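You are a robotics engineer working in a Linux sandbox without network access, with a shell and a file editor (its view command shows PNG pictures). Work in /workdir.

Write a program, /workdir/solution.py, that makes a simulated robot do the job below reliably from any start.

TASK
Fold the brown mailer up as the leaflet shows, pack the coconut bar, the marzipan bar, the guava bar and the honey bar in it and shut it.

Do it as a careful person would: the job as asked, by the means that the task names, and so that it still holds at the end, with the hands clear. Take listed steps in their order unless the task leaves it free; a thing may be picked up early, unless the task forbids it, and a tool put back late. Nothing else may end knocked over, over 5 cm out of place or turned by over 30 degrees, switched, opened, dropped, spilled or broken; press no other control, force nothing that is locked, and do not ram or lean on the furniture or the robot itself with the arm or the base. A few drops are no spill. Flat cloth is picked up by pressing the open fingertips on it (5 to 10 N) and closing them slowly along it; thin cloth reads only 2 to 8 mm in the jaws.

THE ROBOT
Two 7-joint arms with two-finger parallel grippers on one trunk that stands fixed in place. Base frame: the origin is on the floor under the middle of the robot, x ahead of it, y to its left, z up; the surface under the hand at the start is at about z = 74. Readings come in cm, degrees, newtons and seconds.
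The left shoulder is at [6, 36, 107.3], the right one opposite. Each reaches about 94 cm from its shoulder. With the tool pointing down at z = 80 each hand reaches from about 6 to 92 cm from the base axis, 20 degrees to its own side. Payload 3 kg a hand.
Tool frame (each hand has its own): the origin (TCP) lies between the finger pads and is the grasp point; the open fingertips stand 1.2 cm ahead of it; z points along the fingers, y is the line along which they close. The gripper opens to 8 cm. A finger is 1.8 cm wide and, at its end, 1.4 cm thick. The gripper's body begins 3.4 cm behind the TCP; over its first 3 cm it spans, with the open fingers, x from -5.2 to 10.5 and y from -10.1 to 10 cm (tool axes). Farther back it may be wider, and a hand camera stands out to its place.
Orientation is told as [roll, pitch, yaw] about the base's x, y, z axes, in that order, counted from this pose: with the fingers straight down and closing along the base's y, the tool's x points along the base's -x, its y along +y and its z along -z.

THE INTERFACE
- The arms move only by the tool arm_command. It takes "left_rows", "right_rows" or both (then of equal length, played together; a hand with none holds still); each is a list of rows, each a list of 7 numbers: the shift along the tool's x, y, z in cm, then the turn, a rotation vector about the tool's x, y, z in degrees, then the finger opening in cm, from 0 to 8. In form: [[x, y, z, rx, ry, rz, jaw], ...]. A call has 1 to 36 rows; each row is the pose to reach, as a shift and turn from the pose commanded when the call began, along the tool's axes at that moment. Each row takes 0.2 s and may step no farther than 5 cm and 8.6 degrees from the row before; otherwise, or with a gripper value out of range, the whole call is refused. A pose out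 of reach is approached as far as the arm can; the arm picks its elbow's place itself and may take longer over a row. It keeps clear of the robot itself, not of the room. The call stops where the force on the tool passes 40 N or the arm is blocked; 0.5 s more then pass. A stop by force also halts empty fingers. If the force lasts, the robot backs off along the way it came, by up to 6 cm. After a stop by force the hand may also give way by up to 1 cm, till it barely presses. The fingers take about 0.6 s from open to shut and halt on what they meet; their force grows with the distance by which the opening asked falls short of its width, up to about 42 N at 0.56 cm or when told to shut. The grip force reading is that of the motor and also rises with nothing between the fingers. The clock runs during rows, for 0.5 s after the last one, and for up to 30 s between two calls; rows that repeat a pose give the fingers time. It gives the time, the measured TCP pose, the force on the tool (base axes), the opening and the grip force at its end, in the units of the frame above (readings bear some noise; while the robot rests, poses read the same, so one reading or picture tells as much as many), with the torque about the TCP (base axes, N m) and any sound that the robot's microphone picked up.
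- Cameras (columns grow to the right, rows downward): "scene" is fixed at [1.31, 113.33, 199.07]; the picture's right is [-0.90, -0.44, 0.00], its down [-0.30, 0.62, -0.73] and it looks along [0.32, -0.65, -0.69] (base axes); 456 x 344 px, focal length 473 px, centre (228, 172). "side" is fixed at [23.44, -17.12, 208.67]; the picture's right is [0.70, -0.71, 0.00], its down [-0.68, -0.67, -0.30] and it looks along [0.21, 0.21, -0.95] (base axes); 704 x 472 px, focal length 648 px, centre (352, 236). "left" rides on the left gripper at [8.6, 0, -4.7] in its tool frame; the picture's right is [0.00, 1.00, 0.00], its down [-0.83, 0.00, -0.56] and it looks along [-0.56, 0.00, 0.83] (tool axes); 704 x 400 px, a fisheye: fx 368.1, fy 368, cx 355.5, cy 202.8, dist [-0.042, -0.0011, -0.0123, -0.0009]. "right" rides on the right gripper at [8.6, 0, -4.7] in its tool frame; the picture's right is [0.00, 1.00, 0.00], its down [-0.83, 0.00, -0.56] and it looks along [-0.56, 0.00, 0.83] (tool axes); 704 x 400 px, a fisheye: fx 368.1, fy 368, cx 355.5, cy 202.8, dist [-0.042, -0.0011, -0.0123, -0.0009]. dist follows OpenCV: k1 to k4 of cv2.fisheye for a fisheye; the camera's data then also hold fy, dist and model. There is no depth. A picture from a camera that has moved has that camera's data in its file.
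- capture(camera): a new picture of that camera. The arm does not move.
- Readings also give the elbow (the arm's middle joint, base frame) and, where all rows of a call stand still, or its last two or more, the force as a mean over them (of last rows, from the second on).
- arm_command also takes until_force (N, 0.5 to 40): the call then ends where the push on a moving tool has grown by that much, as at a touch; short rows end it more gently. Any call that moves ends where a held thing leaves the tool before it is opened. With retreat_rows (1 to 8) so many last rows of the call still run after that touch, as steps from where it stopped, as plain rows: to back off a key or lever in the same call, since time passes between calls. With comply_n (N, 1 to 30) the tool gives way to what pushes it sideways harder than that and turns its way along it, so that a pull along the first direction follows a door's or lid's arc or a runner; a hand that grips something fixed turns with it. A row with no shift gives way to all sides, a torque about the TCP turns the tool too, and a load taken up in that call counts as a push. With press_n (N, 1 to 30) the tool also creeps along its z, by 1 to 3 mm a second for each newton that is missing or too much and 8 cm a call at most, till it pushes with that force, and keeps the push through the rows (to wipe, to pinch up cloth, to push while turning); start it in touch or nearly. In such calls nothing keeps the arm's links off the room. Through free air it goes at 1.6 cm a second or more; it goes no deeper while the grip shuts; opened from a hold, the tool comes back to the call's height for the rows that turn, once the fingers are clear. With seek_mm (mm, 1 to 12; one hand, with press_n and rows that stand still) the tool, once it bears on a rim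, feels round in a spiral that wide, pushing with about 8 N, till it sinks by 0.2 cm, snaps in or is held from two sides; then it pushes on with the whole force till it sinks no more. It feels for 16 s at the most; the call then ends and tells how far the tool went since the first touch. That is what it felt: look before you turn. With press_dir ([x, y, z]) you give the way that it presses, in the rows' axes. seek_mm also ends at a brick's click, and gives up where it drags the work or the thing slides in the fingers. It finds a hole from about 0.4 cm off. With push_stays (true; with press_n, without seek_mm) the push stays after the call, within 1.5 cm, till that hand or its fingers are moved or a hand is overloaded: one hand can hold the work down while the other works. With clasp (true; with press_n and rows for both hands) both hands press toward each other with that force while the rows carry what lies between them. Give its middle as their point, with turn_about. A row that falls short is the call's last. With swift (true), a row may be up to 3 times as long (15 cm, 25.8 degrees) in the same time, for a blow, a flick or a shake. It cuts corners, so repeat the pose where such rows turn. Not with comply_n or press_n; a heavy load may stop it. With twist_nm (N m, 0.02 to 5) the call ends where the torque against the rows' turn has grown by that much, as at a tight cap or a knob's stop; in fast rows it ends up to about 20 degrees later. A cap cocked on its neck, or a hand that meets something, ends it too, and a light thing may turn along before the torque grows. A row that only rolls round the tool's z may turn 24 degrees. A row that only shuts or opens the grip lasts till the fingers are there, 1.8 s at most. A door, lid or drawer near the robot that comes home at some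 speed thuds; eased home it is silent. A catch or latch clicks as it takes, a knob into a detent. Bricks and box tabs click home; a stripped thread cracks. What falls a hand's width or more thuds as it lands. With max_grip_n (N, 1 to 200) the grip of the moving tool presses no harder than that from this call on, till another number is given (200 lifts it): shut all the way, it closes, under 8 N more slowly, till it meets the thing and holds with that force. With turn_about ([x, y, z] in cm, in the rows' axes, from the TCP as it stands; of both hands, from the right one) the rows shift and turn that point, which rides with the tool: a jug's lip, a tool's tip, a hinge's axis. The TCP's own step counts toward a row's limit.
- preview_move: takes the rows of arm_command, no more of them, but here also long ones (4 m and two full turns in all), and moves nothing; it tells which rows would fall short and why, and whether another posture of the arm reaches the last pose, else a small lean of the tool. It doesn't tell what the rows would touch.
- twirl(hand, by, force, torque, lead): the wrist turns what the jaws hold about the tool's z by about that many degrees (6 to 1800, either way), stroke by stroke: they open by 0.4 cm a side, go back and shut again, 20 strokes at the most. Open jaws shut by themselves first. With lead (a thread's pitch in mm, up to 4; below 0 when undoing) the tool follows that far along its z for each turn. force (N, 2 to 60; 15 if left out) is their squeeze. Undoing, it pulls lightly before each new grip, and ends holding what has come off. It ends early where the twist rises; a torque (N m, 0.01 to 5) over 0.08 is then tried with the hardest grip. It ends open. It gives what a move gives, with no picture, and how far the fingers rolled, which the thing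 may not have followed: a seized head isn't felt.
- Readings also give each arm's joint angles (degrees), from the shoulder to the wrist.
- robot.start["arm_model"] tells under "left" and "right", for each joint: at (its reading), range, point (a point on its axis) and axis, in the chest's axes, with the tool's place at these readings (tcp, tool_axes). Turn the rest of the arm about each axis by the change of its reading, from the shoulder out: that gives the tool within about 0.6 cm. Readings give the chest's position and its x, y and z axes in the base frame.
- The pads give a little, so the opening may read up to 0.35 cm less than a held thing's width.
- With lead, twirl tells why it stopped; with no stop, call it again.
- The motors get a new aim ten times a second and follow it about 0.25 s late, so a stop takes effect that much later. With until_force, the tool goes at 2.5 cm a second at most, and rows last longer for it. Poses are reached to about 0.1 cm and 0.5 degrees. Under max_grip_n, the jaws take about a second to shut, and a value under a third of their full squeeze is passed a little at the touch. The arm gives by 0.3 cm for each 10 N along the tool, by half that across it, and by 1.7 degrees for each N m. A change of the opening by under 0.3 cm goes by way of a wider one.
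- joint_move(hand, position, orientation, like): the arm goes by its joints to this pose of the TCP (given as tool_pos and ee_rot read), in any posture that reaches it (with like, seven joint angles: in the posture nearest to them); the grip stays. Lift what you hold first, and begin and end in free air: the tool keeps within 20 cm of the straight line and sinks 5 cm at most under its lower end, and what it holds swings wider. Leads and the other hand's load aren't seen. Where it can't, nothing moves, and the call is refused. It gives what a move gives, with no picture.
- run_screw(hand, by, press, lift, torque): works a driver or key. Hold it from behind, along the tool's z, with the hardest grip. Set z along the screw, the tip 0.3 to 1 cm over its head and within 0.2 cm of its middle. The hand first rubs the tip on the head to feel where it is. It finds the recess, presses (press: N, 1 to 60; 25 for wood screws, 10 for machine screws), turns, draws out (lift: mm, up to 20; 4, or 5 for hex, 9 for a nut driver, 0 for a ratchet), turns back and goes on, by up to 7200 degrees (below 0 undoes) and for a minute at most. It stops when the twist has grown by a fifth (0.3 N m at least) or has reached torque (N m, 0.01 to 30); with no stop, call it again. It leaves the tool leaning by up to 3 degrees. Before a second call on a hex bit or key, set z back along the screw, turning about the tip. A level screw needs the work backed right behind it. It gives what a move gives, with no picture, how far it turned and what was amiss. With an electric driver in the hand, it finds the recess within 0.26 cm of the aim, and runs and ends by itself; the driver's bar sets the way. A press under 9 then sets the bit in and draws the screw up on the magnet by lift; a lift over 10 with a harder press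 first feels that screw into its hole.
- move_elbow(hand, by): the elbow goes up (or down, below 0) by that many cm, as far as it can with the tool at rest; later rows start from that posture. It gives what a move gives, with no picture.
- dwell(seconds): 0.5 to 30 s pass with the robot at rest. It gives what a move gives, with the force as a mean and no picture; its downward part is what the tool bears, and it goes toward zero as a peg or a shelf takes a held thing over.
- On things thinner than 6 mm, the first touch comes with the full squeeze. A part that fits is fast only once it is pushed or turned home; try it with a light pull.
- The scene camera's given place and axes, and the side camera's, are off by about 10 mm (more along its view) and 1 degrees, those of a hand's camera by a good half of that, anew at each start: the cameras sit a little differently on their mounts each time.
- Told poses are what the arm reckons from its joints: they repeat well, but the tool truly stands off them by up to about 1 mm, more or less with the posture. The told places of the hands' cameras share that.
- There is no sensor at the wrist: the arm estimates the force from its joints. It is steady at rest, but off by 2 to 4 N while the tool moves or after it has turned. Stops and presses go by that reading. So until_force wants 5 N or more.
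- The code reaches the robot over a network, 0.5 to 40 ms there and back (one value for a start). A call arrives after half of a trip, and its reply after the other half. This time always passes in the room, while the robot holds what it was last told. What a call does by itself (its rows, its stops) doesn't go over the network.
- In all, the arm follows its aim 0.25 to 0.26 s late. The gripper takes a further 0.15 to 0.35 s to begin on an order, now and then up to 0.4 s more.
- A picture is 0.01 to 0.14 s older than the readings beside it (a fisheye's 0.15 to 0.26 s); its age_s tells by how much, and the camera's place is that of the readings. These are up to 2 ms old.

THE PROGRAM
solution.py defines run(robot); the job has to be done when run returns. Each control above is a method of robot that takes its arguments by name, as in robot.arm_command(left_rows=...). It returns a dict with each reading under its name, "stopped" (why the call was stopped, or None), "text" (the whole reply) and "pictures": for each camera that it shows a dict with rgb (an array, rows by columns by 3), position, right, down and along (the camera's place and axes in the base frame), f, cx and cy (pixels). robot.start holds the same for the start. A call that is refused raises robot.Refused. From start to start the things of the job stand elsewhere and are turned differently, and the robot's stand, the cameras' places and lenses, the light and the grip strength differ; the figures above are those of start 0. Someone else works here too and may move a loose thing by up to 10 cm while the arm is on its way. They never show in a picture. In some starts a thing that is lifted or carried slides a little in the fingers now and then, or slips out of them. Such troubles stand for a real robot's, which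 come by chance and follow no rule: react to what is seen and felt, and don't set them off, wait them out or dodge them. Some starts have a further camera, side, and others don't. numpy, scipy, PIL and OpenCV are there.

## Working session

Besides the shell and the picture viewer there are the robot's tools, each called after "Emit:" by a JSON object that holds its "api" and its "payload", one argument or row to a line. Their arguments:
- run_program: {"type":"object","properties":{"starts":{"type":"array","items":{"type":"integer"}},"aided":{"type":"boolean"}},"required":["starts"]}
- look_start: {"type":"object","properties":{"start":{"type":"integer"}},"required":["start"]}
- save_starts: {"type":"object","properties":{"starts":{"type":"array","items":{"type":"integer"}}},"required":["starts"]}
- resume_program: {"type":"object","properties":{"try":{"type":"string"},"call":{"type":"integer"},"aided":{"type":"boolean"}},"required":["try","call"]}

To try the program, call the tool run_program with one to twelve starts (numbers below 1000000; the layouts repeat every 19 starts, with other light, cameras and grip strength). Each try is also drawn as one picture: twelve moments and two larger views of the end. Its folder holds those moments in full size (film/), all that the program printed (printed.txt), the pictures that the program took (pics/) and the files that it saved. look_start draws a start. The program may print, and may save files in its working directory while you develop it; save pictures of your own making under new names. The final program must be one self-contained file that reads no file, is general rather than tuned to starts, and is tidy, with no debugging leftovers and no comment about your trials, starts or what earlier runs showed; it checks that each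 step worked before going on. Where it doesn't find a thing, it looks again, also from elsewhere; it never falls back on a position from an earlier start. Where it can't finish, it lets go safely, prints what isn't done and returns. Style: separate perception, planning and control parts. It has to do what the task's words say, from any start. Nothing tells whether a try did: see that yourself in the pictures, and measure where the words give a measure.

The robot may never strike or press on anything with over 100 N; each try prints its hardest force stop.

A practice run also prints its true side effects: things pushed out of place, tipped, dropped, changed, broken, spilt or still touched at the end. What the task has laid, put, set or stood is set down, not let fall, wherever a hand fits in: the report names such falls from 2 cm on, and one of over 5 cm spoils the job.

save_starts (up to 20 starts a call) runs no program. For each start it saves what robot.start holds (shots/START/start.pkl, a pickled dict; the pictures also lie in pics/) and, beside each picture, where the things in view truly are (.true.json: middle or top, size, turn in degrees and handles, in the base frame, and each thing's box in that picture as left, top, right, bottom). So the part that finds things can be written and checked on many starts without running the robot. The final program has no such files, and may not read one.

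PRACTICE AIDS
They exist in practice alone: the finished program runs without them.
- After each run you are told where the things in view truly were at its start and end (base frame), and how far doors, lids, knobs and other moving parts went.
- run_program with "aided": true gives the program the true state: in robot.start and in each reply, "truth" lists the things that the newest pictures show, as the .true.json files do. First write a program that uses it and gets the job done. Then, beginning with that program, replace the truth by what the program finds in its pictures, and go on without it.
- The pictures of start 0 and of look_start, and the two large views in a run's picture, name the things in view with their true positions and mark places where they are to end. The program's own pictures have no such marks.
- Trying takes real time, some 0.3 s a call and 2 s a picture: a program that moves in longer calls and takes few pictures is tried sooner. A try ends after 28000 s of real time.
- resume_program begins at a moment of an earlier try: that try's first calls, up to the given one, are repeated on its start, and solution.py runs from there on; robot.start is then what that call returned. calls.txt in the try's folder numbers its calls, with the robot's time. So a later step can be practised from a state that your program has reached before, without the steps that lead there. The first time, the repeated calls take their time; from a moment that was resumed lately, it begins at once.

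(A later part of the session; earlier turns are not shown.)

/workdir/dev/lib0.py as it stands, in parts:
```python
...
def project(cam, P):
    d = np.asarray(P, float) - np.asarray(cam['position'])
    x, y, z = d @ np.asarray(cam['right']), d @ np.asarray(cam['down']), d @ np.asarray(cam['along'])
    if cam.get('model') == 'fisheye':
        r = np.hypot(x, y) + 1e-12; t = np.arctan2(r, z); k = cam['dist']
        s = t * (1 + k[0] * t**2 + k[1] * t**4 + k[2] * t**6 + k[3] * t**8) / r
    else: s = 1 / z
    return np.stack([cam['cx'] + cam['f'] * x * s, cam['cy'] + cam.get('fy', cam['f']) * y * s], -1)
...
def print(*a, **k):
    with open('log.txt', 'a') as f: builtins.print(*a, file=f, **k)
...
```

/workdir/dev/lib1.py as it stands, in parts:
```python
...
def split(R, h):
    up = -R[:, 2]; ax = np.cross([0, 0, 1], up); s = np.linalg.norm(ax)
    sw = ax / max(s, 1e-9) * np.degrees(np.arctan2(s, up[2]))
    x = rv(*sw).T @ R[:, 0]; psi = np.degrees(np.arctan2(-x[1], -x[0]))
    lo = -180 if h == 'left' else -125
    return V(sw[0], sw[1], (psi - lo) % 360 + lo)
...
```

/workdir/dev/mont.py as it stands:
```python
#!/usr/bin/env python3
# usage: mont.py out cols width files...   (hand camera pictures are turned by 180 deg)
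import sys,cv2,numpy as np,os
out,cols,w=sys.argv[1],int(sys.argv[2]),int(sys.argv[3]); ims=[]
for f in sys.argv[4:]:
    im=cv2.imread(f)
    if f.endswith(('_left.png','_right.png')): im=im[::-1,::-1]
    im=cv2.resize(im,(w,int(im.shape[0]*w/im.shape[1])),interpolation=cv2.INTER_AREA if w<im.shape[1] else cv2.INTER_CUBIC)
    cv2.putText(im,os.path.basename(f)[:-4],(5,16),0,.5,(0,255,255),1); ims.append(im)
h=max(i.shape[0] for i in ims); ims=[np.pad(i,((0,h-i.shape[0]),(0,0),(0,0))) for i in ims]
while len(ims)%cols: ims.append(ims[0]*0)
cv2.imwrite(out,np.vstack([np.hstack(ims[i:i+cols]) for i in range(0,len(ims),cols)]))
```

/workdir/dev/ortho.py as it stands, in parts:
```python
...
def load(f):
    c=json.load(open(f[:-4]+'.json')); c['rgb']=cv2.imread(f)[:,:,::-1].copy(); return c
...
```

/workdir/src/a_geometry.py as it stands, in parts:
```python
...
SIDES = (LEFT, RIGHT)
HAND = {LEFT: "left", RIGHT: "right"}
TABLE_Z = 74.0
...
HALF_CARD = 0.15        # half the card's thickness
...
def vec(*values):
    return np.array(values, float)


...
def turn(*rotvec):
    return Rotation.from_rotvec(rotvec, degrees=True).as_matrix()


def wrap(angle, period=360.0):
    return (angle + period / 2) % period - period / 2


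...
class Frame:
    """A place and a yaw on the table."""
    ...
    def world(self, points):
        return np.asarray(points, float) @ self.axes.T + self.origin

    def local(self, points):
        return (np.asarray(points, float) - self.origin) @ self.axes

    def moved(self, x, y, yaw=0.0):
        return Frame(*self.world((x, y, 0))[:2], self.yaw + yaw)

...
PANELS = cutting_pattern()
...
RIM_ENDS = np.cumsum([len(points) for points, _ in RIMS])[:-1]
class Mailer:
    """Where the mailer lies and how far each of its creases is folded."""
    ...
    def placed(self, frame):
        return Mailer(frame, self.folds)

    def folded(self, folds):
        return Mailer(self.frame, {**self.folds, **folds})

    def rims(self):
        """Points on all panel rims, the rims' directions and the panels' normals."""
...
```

```bash
cd /workdir && python dev/mont.py v/a.png 4 440 $(ls runs/040_start{7,16}/pics/*.png | grep -v /000_)
```

```text
(no output)
```

View /workdir/v/a.png

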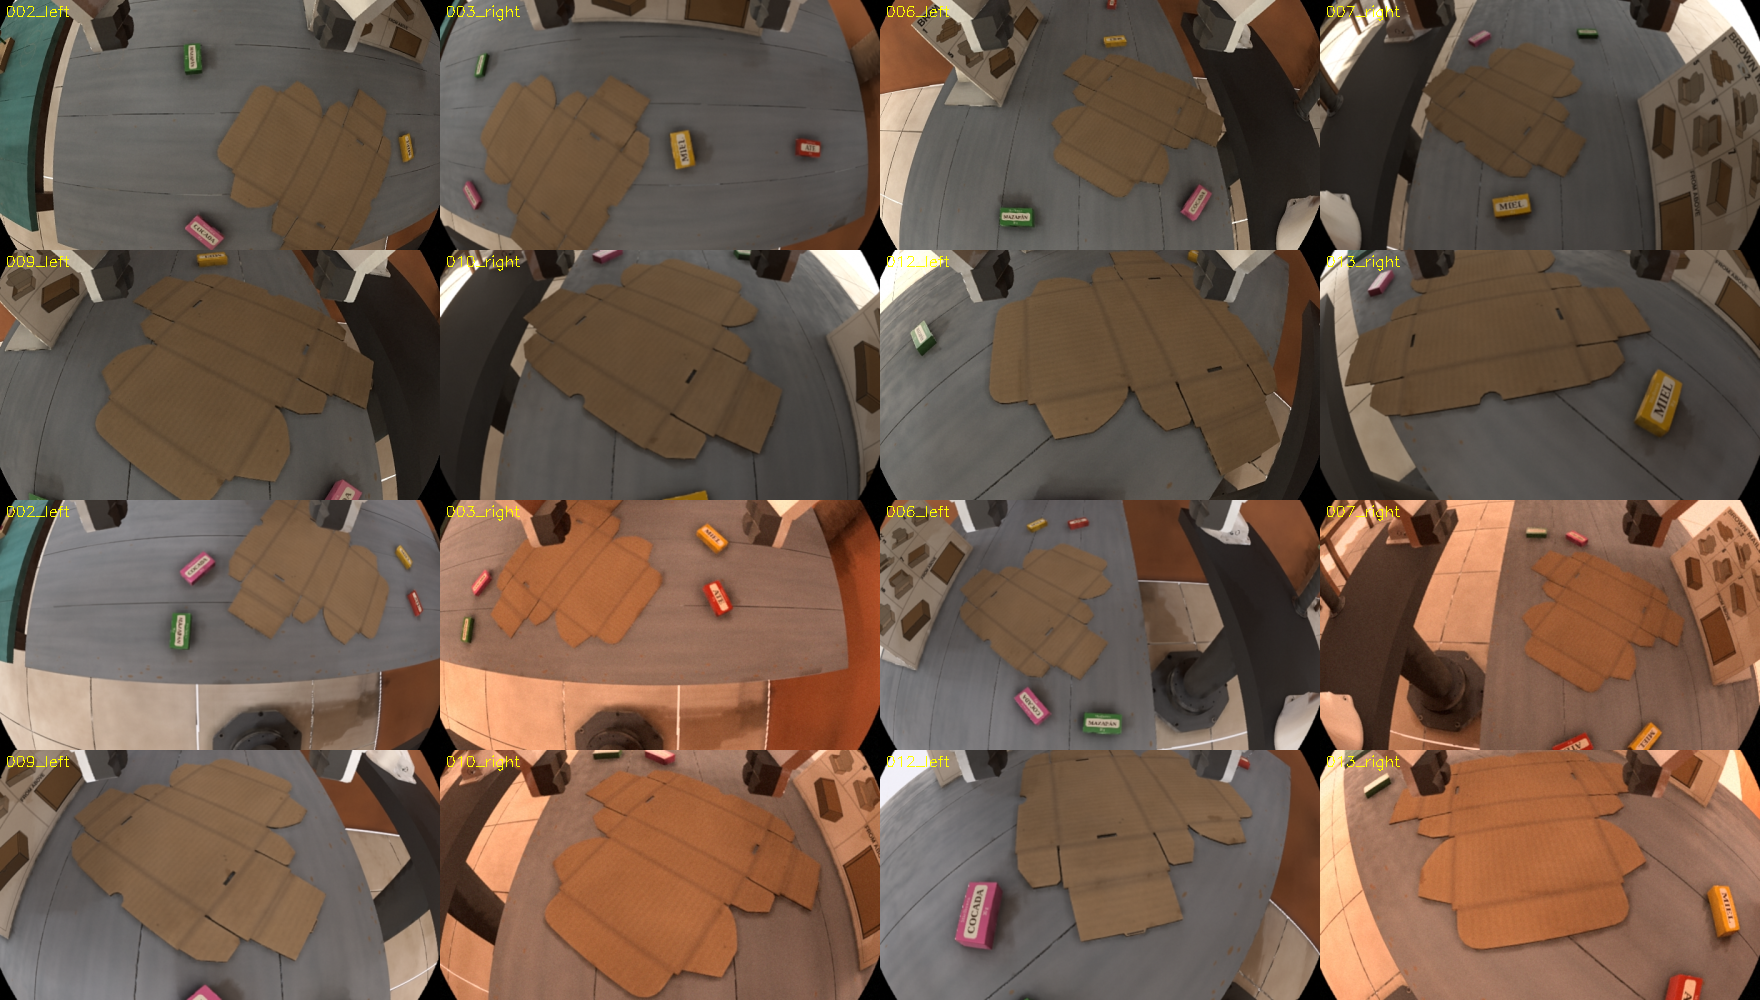

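```bash
cd /workdir && cat > dev/col.py <<'EOF'
import sys,glob,json,pickle; sys.path.insert(0,'dev')
from lib0 import project
exec(open('src/a_geometry.py').read())
def samp(c,P):
    uv=project(c,P); ok=(uv[:,0]>60)&(uv[:,0]<644)&(uv[:,1]>80)&(uv[:,1]<398)
    uv=uv[ok].round().astype(int); return cv2.blur(c['rgb'],(3,3))[uv[:,1],uv[:,0]].astype(float)+2
def ch(x): return np.c_[np.log(x[:,0]/x[:,1]),np.log(x[:,1]/x[:,2]),np.log(x[:,1])]
def grid(xs,ys,z): return np.array([(x,y,z) for x in xs for y in ys])
A={}
def do(tag,c,T,pr=False):
    m=T['brown mailer']; F=Frame(*m['centre'][:2],m['yaw'])
    g=grid(range(46,66),range(-44,45),74); l=F.local(g); g=g[np.hypot(l[:,0],l[:,1]-3)>23]
    t=ch(samp(c,g)); t0=np.median(t,0); A.setdefault('table',[]).append(t0); A.setdefault('tablesd',[]).append((np.percentile(t,84,0)-np.percentile(t,16,0))/2)
    k=ch(samp(c,F.world(grid(range(-7,8),range(-8,22),.3))))
    if len(k)>20: A.setdefault('card',[]).append(np.median(k,0)-t0)
    if pr: print(tag,t0.round(2),(np.median(k,0)-t0).round(2))
    for n,b in T.items():
        if n.endswith('bar'):
            k=samp(c,Frame(*b['centre'][:2],b['yaw']).world(grid(np.arange(-3,3,.2),np.arange(-1.6,1.6,.2),1.7)))
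            if len(k)>400:
                k=ch(k)-t0; s=np.hypot(k[:,0],k[:,1]); A.setdefault(n,[]).append(np.median(k[s>np.median(s)],0))
for k in range(19):
    T={}
    for f in glob.glob(f'shots/{k}/pics/*.true.json'):
        j=json.load(open(f)); j=j if isinstance(j,list) else j.get('things',j)
        for t in j: T[t['name']]=t
    s=pickle.load(open(f'shots/{k}/start.pkl','rb'))
    for h in HAND.values(): do((k,h),s['pictures'][h],T)
for k in (2,7,16,17):
    D=pickle.load(open(f'runs/040_start{k}/views.pkl','rb')); T={t['name']:t for d in D for t in d[3]}
    for d in D: do((k,d[0],d[1]),d[2],T,k in(7,16) and d[1]>0)
for n,a in A.items(): print(n,len(a),np.percentile(a,[0,10,50,90,100],axis=0).T.round(2).tolist())
EOF
python dev/col.py
```

```text
numpy/_core/fromnumeric.py:3860: RuntimeWarning: Mean of empty slice.
  return _methods._mean(a, axis=axis, dtype=dtype,
numpy/_core/_methods.py:136: RuntimeWarning: invalid value encountered in divide
  ret = um.true_divide(
Traceback (most recent call last):
  File "/workdir/dev/col.py", line 28, in <module>
    for h in HAND.values(): do((k,h),s['pictures'][h],T)
                            ~~^^^^^^^^^^^^^^^^^^^^^^^^^^
  File "/workdir/dev/col.py", line 13, in do
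    t=ch(samp(c,g)); t0=np.median(t,0); A.setdefault('table',[]).append(t0); A.setdefault('tablesd',[]).append((np.percentile(t,84,0)-np.percentile(t,16,0))/2)
                                                                                                                ~~~~~~~~~~~~~^^^^^^^^
IndexError: index -1 is out of bounds for axis 0 with size 0
```

```bash
cd /workdir && sed -i 's/    t=ch(samp(c,g)); t0/    t=ch(samp(c,g))\n    if len(t)<30: return\n    t0/' dev/col.py && python dev/col.py 2>&1 | tail -16
```

```text
(7, 'B', 1) [0.31 0.2  4.7 ] [ 0.21  0.32 -0.05]
(7, 'A', 1) [0.29 0.2  4.67] [ 0.24  0.33 -0.17]
(7, 'C', 1) [0.31 0.21 4.69] [ 0.21  0.3  -0.09]
(7, 'D', 1) [0.31 0.22 4.72] [ 0.21  0.29 -0.06]
(16, 'B', 1) [0.05 0.04 4.44] [0.21 0.31 0.03]
(16, 'A', 1) [0.01 0.02 4.5 ] [ 0.24  0.33 -0.22]
(16, 'C', 1) [0.02 0.02 4.51] [ 0.23  0.32 -0.17]
(16, 'D', 1) [0.05 0.05 4.26] [0.2  0.3  0.11]
table 68 [[-0.09, -0.01, 0.02, 0.09, 0.31], [-0.09, -0.04, 0.0, 0.07, 0.22], [4.16, 4.34, 4.58, 4.77, 4.9]]
tablesd 68 [[0.01, 0.01, 0.02, 0.05, 0.17], [0.01, 0.01, 0.02, 0.06, 0.09], [0.03, 0.05, 0.12, 0.21, 0.5]]
card 66 [[0.19, 0.21, 0.22, 0.24, 0.26], [0.28, 0.3, 0.32, 0.34, 0.35], [-0.43, -0.26, -0.08, 0.05, 0.16]]
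coconut bar 27 [[0.13, 0.41, 0.6, 0.76, 0.76], [-0.33, -0.28, -0.2, -0.12, 0.11], [-0.89, -0.83, -0.29, -0.07, 0.17]]
honey bar 29 [[0.14, 0.19, 0.24, 0.29, 0.31], [0.27, 0.53, 1.1, 1.39, 1.46], [-0.33, -0.12, 0.21, 0.33, 0.38]]
guava bar 18 [[0.44, 0.77, 0.98, 1.08, 1.11], [0.07, 0.16, 0.26, 0.31, 0.32], [-1.27, -1.21, -0.79, -0.56, -0.16]]
marzipan bar 27 [[-0.51, -0.45, -0.34, -0.12, 0.06], [0.03, 0.15, 0.5, 0.62, 0.83], [-1.2, -0.34, -0.01, 0.16, 0.52]]
```

```bash
cd /workdir && cat > src/b_perception.py <<'EOF'


# ----------------------------------------------------------------------------
# Perception
# ----------------------------------------------------------------------------

# Tints are (log red/green, log green/blue), counted from the grey of the table.
CARD_TINT = vec(0.22, 0.32)
BAR_TINTS = {"coconut": vec(0.65, -0.2), "marzipan": vec(-0.36, 0.52),
             "guava": vec(1.0, 0.26), "honey": vec(0.25, 1.15)}
MOUNT_SPREAD = vec(0.5, 0.5, 0.5, 0.6, 0.6, 0.6)


def grid(xs, ys, z=TABLE_Z):
    return np.stack(np.meshgrid(xs, ys, [z], indexing="ij"), axis=-1)[:, :, 0]


class Camera:
    """What is learnt about a hand camera: its mounting error and how it sees the table."""

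    def __init__(self):
        self.mount = np.zeros(6)
        self.grey = None


class View:
    """One picture from a hand camera, taken with the jaws open."""

    def __init__(self, picture, camera):
        self.picture, self.camera = picture, camera
        level = np.log(cv2.GaussianBlur(np.asarray(picture["rgb"], np.float32), (0, 0), 0.8) + 2)
        self.light = level[..., 1]
        height, width = self.light.shape
        row, column = np.mgrid[:height, :width]
        off = np.abs(column - picture["cx"])
        fingers = (row < 0.22 * height) & (off > 0.15 * width)
        self.usable = ~fingers & (np.hypot(off, row - picture["cy"]) < 0.5 * width)
        chroma = level[..., :2] - level[..., 1:]
        if camera.grey is None:
            camera.grey = self._table_chroma(chroma)
        self.tint = chroma - camera.grey
        self.brown = np.clip(self.tint.sum(axis=2) / CARD_TINT.sum(), -0.1, 1.1)
        smooth = cv2.GaussianBlur(self.tint, (0, 0), 1.2)
        self.card = np.linalg.norm(smooth - CARD_TINT, axis=2) < 0.13
        self.grey = np.linalg.norm(smooth, axis=2) < 0.1

    def _table_chroma(self, chroma):
        """The table is the least warm of the large things in front of the robot."""
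        pixels = self.project(grid(np.arange(45, 63), np.arange(-45, 46)).reshape(-1, 3))
        seen = np.column_stack([self.sample(chroma[..., i], pixels) for i in range(2)])
        seen = seen[np.isfinite(seen[:, 0])]
        warmth = seen.sum(axis=1)
        return np.median(seen[warmth < np.percentile(warmth, 10) + 0.2], axis=0)

    def place(self):
        axes = np.column_stack([self.picture[key] for key in ("right", "down", "along")])
        mount = self.camera.mount
        return vec(*self.picture["position"]) + axes @ mount[:3], axes @ turn(*mount[3:])

    def project(self, points):
        origin, axes = self.place()
        x, y, z = np.moveaxis((points - origin) @ axes, -1, 0)
        radius = np.hypot(x, y) + 1e-9
        angle = np.minimum(np.arctan2(radius, z), 1.3)
        scale = angle * np.polyval([*self.picture["dist"][::-1], 1], angle ** 2) / radius
        return np.stack([self.picture["cx"] + self.picture["f"] * x * scale,
                         self.picture["cy"] + self.picture["fy"] * y * scale], axis=-1)

    def sample(self, image, pixels, unseen=np.nan, order=1):
        where = [pixels[..., 1], pixels[..., 0]]
        values = ndimage.map_coordinates(image.astype(np.float32), where, order=order)
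        return np.where(ndimage.map_coordinates(self.usable, where, order=0), values, unseen)

    def silhouette(self, mailer):
        mask = np.zeros(self.light.shape, np.uint8)
        for outline in np.split(self.project(mailer.rims()[0]), RIM_ENDS):
            cv2.fillPoly(mask, [outline.round().astype(np.int32)], 1)
        return mask


def search_mailer(views, mailer, reach, swing):
    """The rough pose, within `reach` and `swing` of the given one, that lies best on card."""
    points = mailer.frame.local(mailer.rims()[0][::8])
    shifts = grid(*[np.arange(-r, r + 1, 2.0) for r in reach], 0).reshape(-1, 3)
    nearness = [np.exp(-ndimage.distance_transform_edt(~ndimage.binary_opening(view.card, iterations=3)) / 8)
                for view in views]
    best = (-1, None)
    for yaw in mailer.frame.yaw + np.arange(-swing, swing + 1, 7.5):
        world = Frame(*mailer.frame.xy, yaw).world(points) + shifts[:, None]
        scores = sum(view.sample(near, view.project(world), 0.5, 0).mean(axis=1)
                     for view, near in zip(views, nearness))
        if scores.max() > best[0]:
            best = scores.max(), Frame(*mailer.frame.xy + shifts[scores.argmax(), :2], yaw)
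    return mailer.placed(best[1])


Edges = namedtuple("Edges", "index face normal pixel expected")


def find_edges(view, mailer, reach):
    """For rim points on the mailer's silhouette, where the card ends in the picture."""
    points, directions, faces = mailer.rims()
    pixels = view.project(points)
    along = view.project(points + 0.1 * directions) - pixels
    normal = along[:, ::-1] * (1, -1) / (np.linalg.norm(along, axis=1, keepdims=True) + 1e-9)
    beyond = view.project(points + 0.1 * np.cross(directions, faces)) - pixels
    normal *= np.sign((beyond * normal).sum(axis=1, keepdims=True))
    across = view.project(points + HALF_CARD * faces) - pixels
    face = np.sign((across * normal).sum(axis=1, keepdims=True))
    pixels = pixels + face * across

    def profile(image, offsets, starts=0):
        return view.sample(image, pixels[:, None] + (starts + offsets)[..., None] * normal[:, None])

    cover = profile(view.silhouette(mailer), vec(-8, -5, 2, 5, 8))
    on_outline = (np.abs(cover - (1, 1, 0, 0, 0)) < 0.5).all(axis=1)
    offsets = np.arange(-reach, reach + 1.0)
    inside = sum(profile(view.brown, offsets - gap) for gap in (2, 4, 6)) / 3
    outside = sum(profile(view.brown, offsets + gap) for gap in (2, 4, 6)) / 3
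    drop = np.where((inside > 0.7) & (inside - outside > 0.4), inside - outside, 0)
    rough = offsets[(drop * (1 - 0.2 * np.abs(offsets) / reach)).argmax(axis=1)][:, None]
    close = profile(view.brown, np.arange(-5.5, 6), rough)
    high, low = close[:, :2].mean(axis=1), close[:, -2:].mean(axis=1)
    exact = rough[:, 0] - 4 + (close[:, 2:-2].sum(axis=1) - 8 * low) / np.maximum(high - low, 0.1)
    index = np.flatnonzero(on_outline & (drop.max(axis=1) > 0) & (high - low > 0.4))
    found = pixels + exact[:, None] * normal
    return Edges(index, face[index], normal[index], found[index], on_outline.sum())


def fit_mailer(views, guess, loose=(), calibrate=False):
    """Fit the mailer's outline to the views; returns it and the share of outline matched.

    `loose` gives the creases to fit too, each with how uncertain it is. With `calibrate`
    the cameras' mounting errors are fitted as well, and kept.
    """
    loose = dict(loose)
    cameras = list(dict.fromkeys(view.camera for view in views)) if calibrate else []
    spread = np.concatenate([[5, 5, 20], list(loose.values()), *[MOUNT_SPREAD] * len(cameras)])

    def build(values):
        for camera, mount in zip(cameras, values[3 + len(loose):].reshape(-1, 6)):
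            camera.mount = mount
        folds = {name: guess.folds[name] + change for name, change in zip(loose, values[3:])}
        return guess.folded(folds).placed(guess.frame.moved(*values[:3]))

    def misses(values):
        points, _, faces = build(values).rims()
        return np.concatenate([
            ((view.project(points[e.index] + HALF_CARD * e.face * faces[e.index]) - e.pixel)
             * e.normal).sum(axis=1) for view, e in zip(views, edges)])

    def residuals(values):
        miss = misses(values) / tolerance
        return np.r_[tolerance * np.sign(miss) * np.sqrt(np.log1p(miss ** 2)), 2 * values / spread]

    values = np.zeros(len(spread))
    for reach, tolerance in ((24, 6.0), (14, 3.0), (8, 1.5), (5, 1.0)):
        edges = [find_edges(view, build(values), reach) for view in views]
        values = least_squares(residuals, values, x_scale=spread, max_nfev=8).x
    matched = (np.abs(misses(values)) < 3).sum()
    return build(values), matched / max(sum(e.expected for e in edges), 40)
EOF
cat > dev/t1.py <<'EOF'
import pickle,time,sys
for f in 'a_geometry','b_perception': exec(open(f'src/{f}.py').read())
np.set_printoptions(precision=2,suppress=True,linewidth=200)
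R={}
for k in (2,7,16,17):
    D=pickle.load(open(f'runs/040_start{k}/views.pkl','rb')); T={t['name']:t for d in D for t in d[3]}
    m=T['brown mailer']; ax=np.array(T['brown mailer back wall']['axis']); yaw=m['yaw']+wrap(np.degrees(np.arctan2(ax[1],ax[0]))-m['yaw'],180)
    F=Frame(*m['centre'][:2],yaw); cams={s:Camera() for s in SIDES}
    Vs=[View(d[2],cams[d[1]]) for d in D]
    err=lambda M:np.r_[F.local(M.frame.origin)[:2],wrap(M.frame.yaw-F.yaw)]
    t=time.time(); M=search_mailer(Vs[2:4],Mailer(Frame(54,-6,0)),(26,32),180); print(k,'search',err(M),round(time.time()-t,1))
    t=time.time(); M,q=fit_mailer(Vs[:4],M,calibrate=True); print('cal4',err(M),round(q,2),cams[-1].mount,cams[1].mount,round(time.time()-t,1))
    M,q=fit_mailer(Vs[:6],M,calibrate=True); print('cal6',err(M),round(q,2),cams[-1].mount,cams[1].mount)
    print('  single',*[err(fit_mailer([v],M)[0]) for v in Vs[4:]])
    M,q=fit_mailer(Vs,M,calibrate=True); print('cal8',err(M),round(q,2),cams[-1].mount,cams[1].mount)
    P,Dr,N=M.rims()
    for v in Vs[4:]:
        e=find_edges(v,M,5); p=P[e.index]+HALF_CARD*e.face*N[e.index]; o=np.cross(Dr,N)[e.index]
        sc=((v.project(p+.1*o)-v.project(p))*e.normal).sum(1)*10
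        for i,r,f in zip(e.index,((e.pixel-v.project(p))*e.normal).sum(1)/sc,e.face[:,0]): R.setdefault(i,[]).append((r,f))
a=np.concatenate(list(R.values())); print('top',np.median(a[a[:,1]>0,0]),'bottom',np.median(a[a[:,1]<0,0]))
P,Dr,N=Mailer(Frame(0,0,0)).rims(); o=np.cross(Dr,N); S=26; im=np.full((37*S,23*S,3),255,np.uint8)
px=lambda p:(int(abs(p[0])*S),int((25.5-p[1])*S))
for pn in PANELS: cv2.polylines(im,[np.array([px(c) for c in pn.corners])],True,(0,0,0))
for i,r in R.items():
    if len(r)>3: cv2.circle(im,px(P[i]+o[i]*np.median(np.array(r)[:,0])),2,(0,0,255) if P[i][0]>0 else (255,0,0),-1)
cv2.imwrite('v/a.png',im)
EOF
python dev/t1.py
```

```text
Traceback (most recent call last):
  File "/workdir/dev/t1.py", line 7, in <module>
    m=T['brown mailer']; ax=np.array(T['brown mailer back wall']['axis']); yaw=m['yaw']+wrap(np.degrees(np.arctan2(ax[1],ax[0]))-m['yaw'],180)
                                     ~^^^^^^^^^^^^^^^^^^^^^^^^^^
KeyError: 'brown mailer back wall'
```

View /workdir/v/a.png

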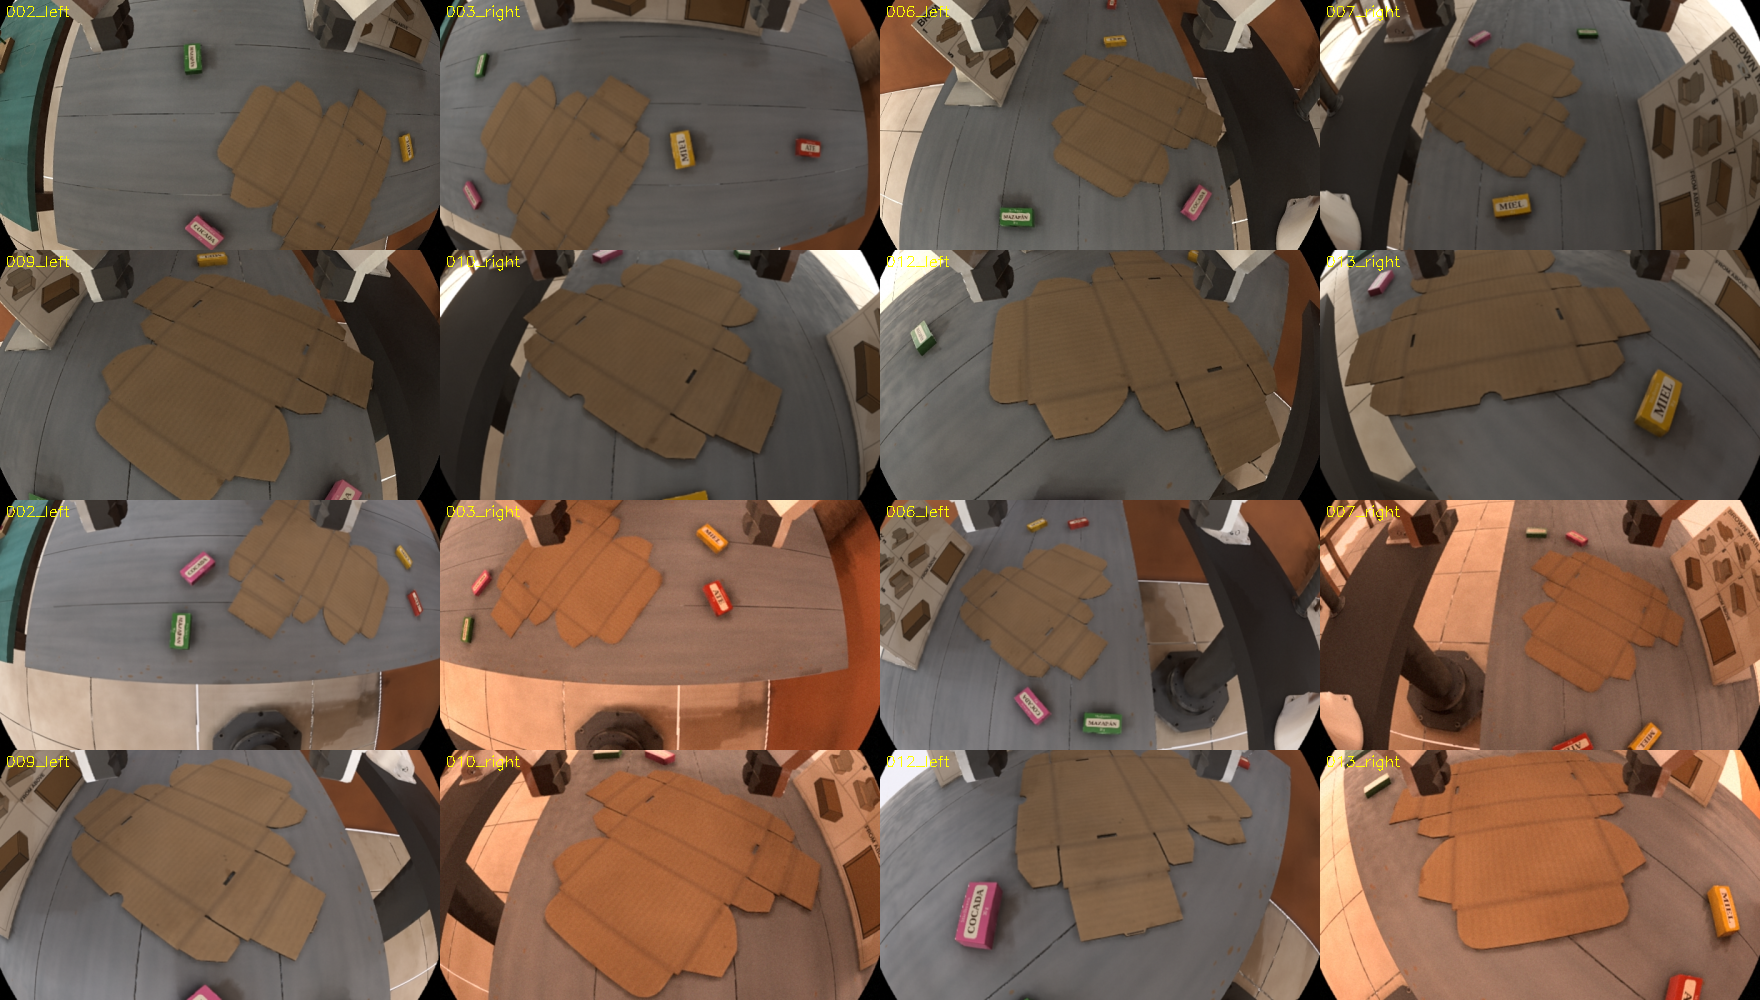

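```bash
cd /workdir && ls . src dev runs | head -120 && cat src/a_geometry.py
```

```text
.:
dev
pics
runs
shots
solution.py
src
start0
v

dev:
col.py
e1.py
e2.py
e3.py
e4.py
e5.py
e6.py
e7.py
e8.py
hv.py
k2.py
k3.py
kin.py
last.sh
lib0.py
lib1.py
m.py
m_pack.py
mont.py
ortho.py
s1.py
s2.py
s3.py
s4.py
s5.py
s6.py
t1.py
top.py

runs:
002_start0
003_start0
004_start0
005_start0
005_start19
005_start38
006_start0
006_start19
006_start38
007_start0
007_start19
007_start38
008_start0
008_start19
008_start38
008_start57
009_start0
009_start19
010_start0
011_start0
012_start0
013_start0
014_start0
015_start0
016_start0
017_start0
018_start0
019_start0
020_start0
021_start0
022_start0
023_start0
024_start0
025_start0
026_start0
027_start0
028_start0
029_start0
030_start0
031_start0
032_start0
033_start0
034_start0
035_start0
036_start0
037_start0
038_start0
039_start0
039_start1
039_start10
039_start14
039_start16
039_start17
039_start18
039_start2
039_start3
039_start5
039_start7
039_start9
040_start16
040_start17
040_start2
040_start7

src:
a_geometry.py
b_perception.py
d_control.py
"""Fold the brown mailer, pack the four bars in it and shut it.

The parts, in order: geometry (frames and the mailer's shape), perception (what the
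hand cameras show), planning (hand paths, as plain data), control (playing paths on
the robot) and the job (steps, their checks and retries).

Lengths are in cm, angles in degrees. A frame lies on the table; the mailer's has its
origin in the middle of the base, x to the right, y toward the lid and z up.
"""
import itertools
import re
from collections import namedtuple

import cv2
import numpy as np
from scipy import ndimage
from scipy.optimize import least_squares
from scipy.spatial.transform import Rotation

LEFT, RIGHT = -1, 1
SIDES = (LEFT, RIGHT)
HAND = {LEFT: "left", RIGHT: "right"}

TABLE_Z = 74.0
FACING = -90.0          # yaw of a frame whose y points away from the robot
TIP = 1.2               # the fingertips stand this far ahead of the TCP
FINGER = 1.4            # a fingertip's thickness
HALF_FINGER = 0.9       # half its width
HALF_CARD = 0.15        # half the card's thickness
BASE_X, BASE_Y = 9.85, 5.15
WALL = 4.88             # from a wall's foot to its top crease
LID = 9.72
BAR = (6.0, 3.2, 1.7)


class Trouble(Exception):
    """A step did not work out."""


# ----------------------------------------------------------------------------
# Geometry
# ----------------------------------------------------------------------------

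Pose = namedtuple("Pose", "pos rot jaw")


def vec(*values):
    return np.array(values, float)


def unit(angle):
    return vec(np.cos(np.radians(angle)), np.sin(np.radians(angle)))


def turn(*rotvec):
    return Rotation.from_rotvec(rotvec, degrees=True).as_matrix()


def wrap(angle, period=360.0):
    return (angle + period / 2) % period - period / 2


def outward(side):
    """Heading that puts a hand's camera on that hand's own side."""
    return 90.0 * side - 90.0


class Frame:
    """A place and a yaw on the table."""

    def __init__(self, x, y, yaw):
        self.xy = vec(x, y)
        self.yaw = float(yaw)
        self.origin = vec(x, y, TABLE_Z)
        self.axes = turn(0, 0, yaw)

    def world(self, points):
        return np.asarray(points, float) @ self.axes.T + self.origin

    def local(self, points):
        return (np.asarray(points, float) - self.origin) @ self.axes

    def moved(self, x, y, yaw=0.0):
        return Frame(*self.world((x, y, 0))[:2], self.yaw + yaw)

    def near(self, other, distance, angle):
        return (np.linalg.norm(self.xy - other.xy) < distance
                and abs(wrap(self.yaw - other.yaw)) < angle)

    def hand(self, point, heading, lean=(0, 0), using=(0, 0), jaw=None):
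        """The hand pose that has the fingertip spot `using` (tool x, y) at `point`.

        `heading` is the direction from the fingers to the camera, and `lean` tips the
        wrist toward this frame's x and y. A jaw of None stays as it is.
        """
        rot = self.axes @ turn(-lean[1], lean[0], 0) @ turn(0, 0, heading) @ np.diag([1.0, -1, -1])
        return Pose(self.world(point) - rot @ vec(*using, TIP), rot, jaw)


Panel = namedtuple("Panel", "name parent hinge axis corners")


def cutting_pattern():
    """The flat mailer's panels, parents first; a positive fold turns a panel inward."""
    def both(half):
        return half + [(-x, y) for x, y in reversed(half)]

    def strip(x0, y0, x1, y1):
        return [(x0, -y0), (x1, -y1), (x1, y1), (x0, y0)]

    ear = [(9.5, 5.4), (14.25, 5.4), (14.25, 8.4), (11.7, 9.8), (9.5, 9.8)]
    wing = [(8.7, 10.3), (10, 10.7), (11.2, 12), (12.5, 14.3), (12.6, 17.8), (8.7, 19.1)]
    tuck = [(8.2, 19.75), (8.2, 22.05), (7.93, 23.05), (7.2, 23.78), (6.2, 24.05)]
    panels = [
        Panel("base", None, (0, 0), (1, 0), both([(BASE_X, -BASE_Y), (BASE_X, BASE_Y)])),
        Panel("front", "base", (0, -BASE_Y), (-1, 0), both([(9.5, -10), (9.5, -BASE_Y)])),
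        Panel("back", "base", (0, BASE_Y), (1, 0), both([(9.5, BASE_Y), (9.5, 10.03)])),
        Panel("lid", "back", (0, 10.03), (1, 0), both([(8.7, 10.03), (8.7, 19.75)])),
        Panel("tuck", "lid", (0, 19.75), (1, 0), both(tuck)),
    ]
    for side in SIDES:
        for name, parent, corners in (
                ("front ear", "front", [(x, -y) for x, y in reversed(ear)]),
                ("back ear", "back", ear),
                ("wing", "lid", wing),
                ("outer", "base", strip(BASE_X, 5.3, 14.7, 5.3)),
                ("top", ("outer", side), strip(14.7, 5.3, 15.4, 4.85)),
                ("inner", ("top", side), strip(15.4, 4.85, 20.1, 4.6))):
            mirrored = [(side * x, y) for x, y in corners][::side]
            panels.append(Panel((name, side), parent, (side * corners[0][0], 0), (0, -side), mirrored))
    return panels


def rim_samples(corners, spacing=1.0):
    """Points along a counter-clockwise outline, and the outline's direction at each."""
    points, directions = [], []
    for start, end in zip(np.array(corners, float), np.roll(corners, -1, axis=0)):
        length = np.linalg.norm(end - start)
        count = int(np.ceil(length / spacing))
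        for share in np.r_[0, np.arange(0.5, count) / count]:
            points.append([*(start + share * (end - start)), HALF_CARD])
            directions.append([*(end - start) / length, 0])
    return np.array(points), np.array(directions)


PANELS = cutting_pattern()
RIMS = [rim_samples(panel.corners) for panel in PANELS]
RIM_ENDS = np.cumsum([len(points) for points, _ in RIMS])[:-1]


class Mailer:
    """Where the mailer lies and how far each of its creases is folded."""

    def __init__(self, frame, folds=()):
        self.frame = frame
        self.folds = {panel.name: 0.0 for panel in PANELS}
        self.folds.update(folds)

    def placed(self, frame):
        return Mailer(frame, self.folds)

    def folded(self, folds):
        return Mailer(self.frame, {**self.folds, **folds})

    def rims(self):
        """Points on all panel rims, the rims' directions and the panels' normals."""
        placing = {None: (self.frame.axes, self.frame.origin)}
        parts = []
        for panel, (points, directions) in zip(PANELS, RIMS):
            axes, origin = placing[panel.parent]
            fold = turn(*vec(*panel.axis, 0) * self.folds[panel.name])
            hinge = vec(*panel.hinge, HALF_CARD)
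            axes, origin = axes @ fold, origin + axes @ (hinge - fold @ hinge)
            placing[panel.name] = axes, origin
            parts.append((points @ axes.T + origin, directions @ axes.T,
                          np.tile(axes[:, 2], (len(points), 1))))
        return [np.concatenate(column) for column in zip(*parts)]
```

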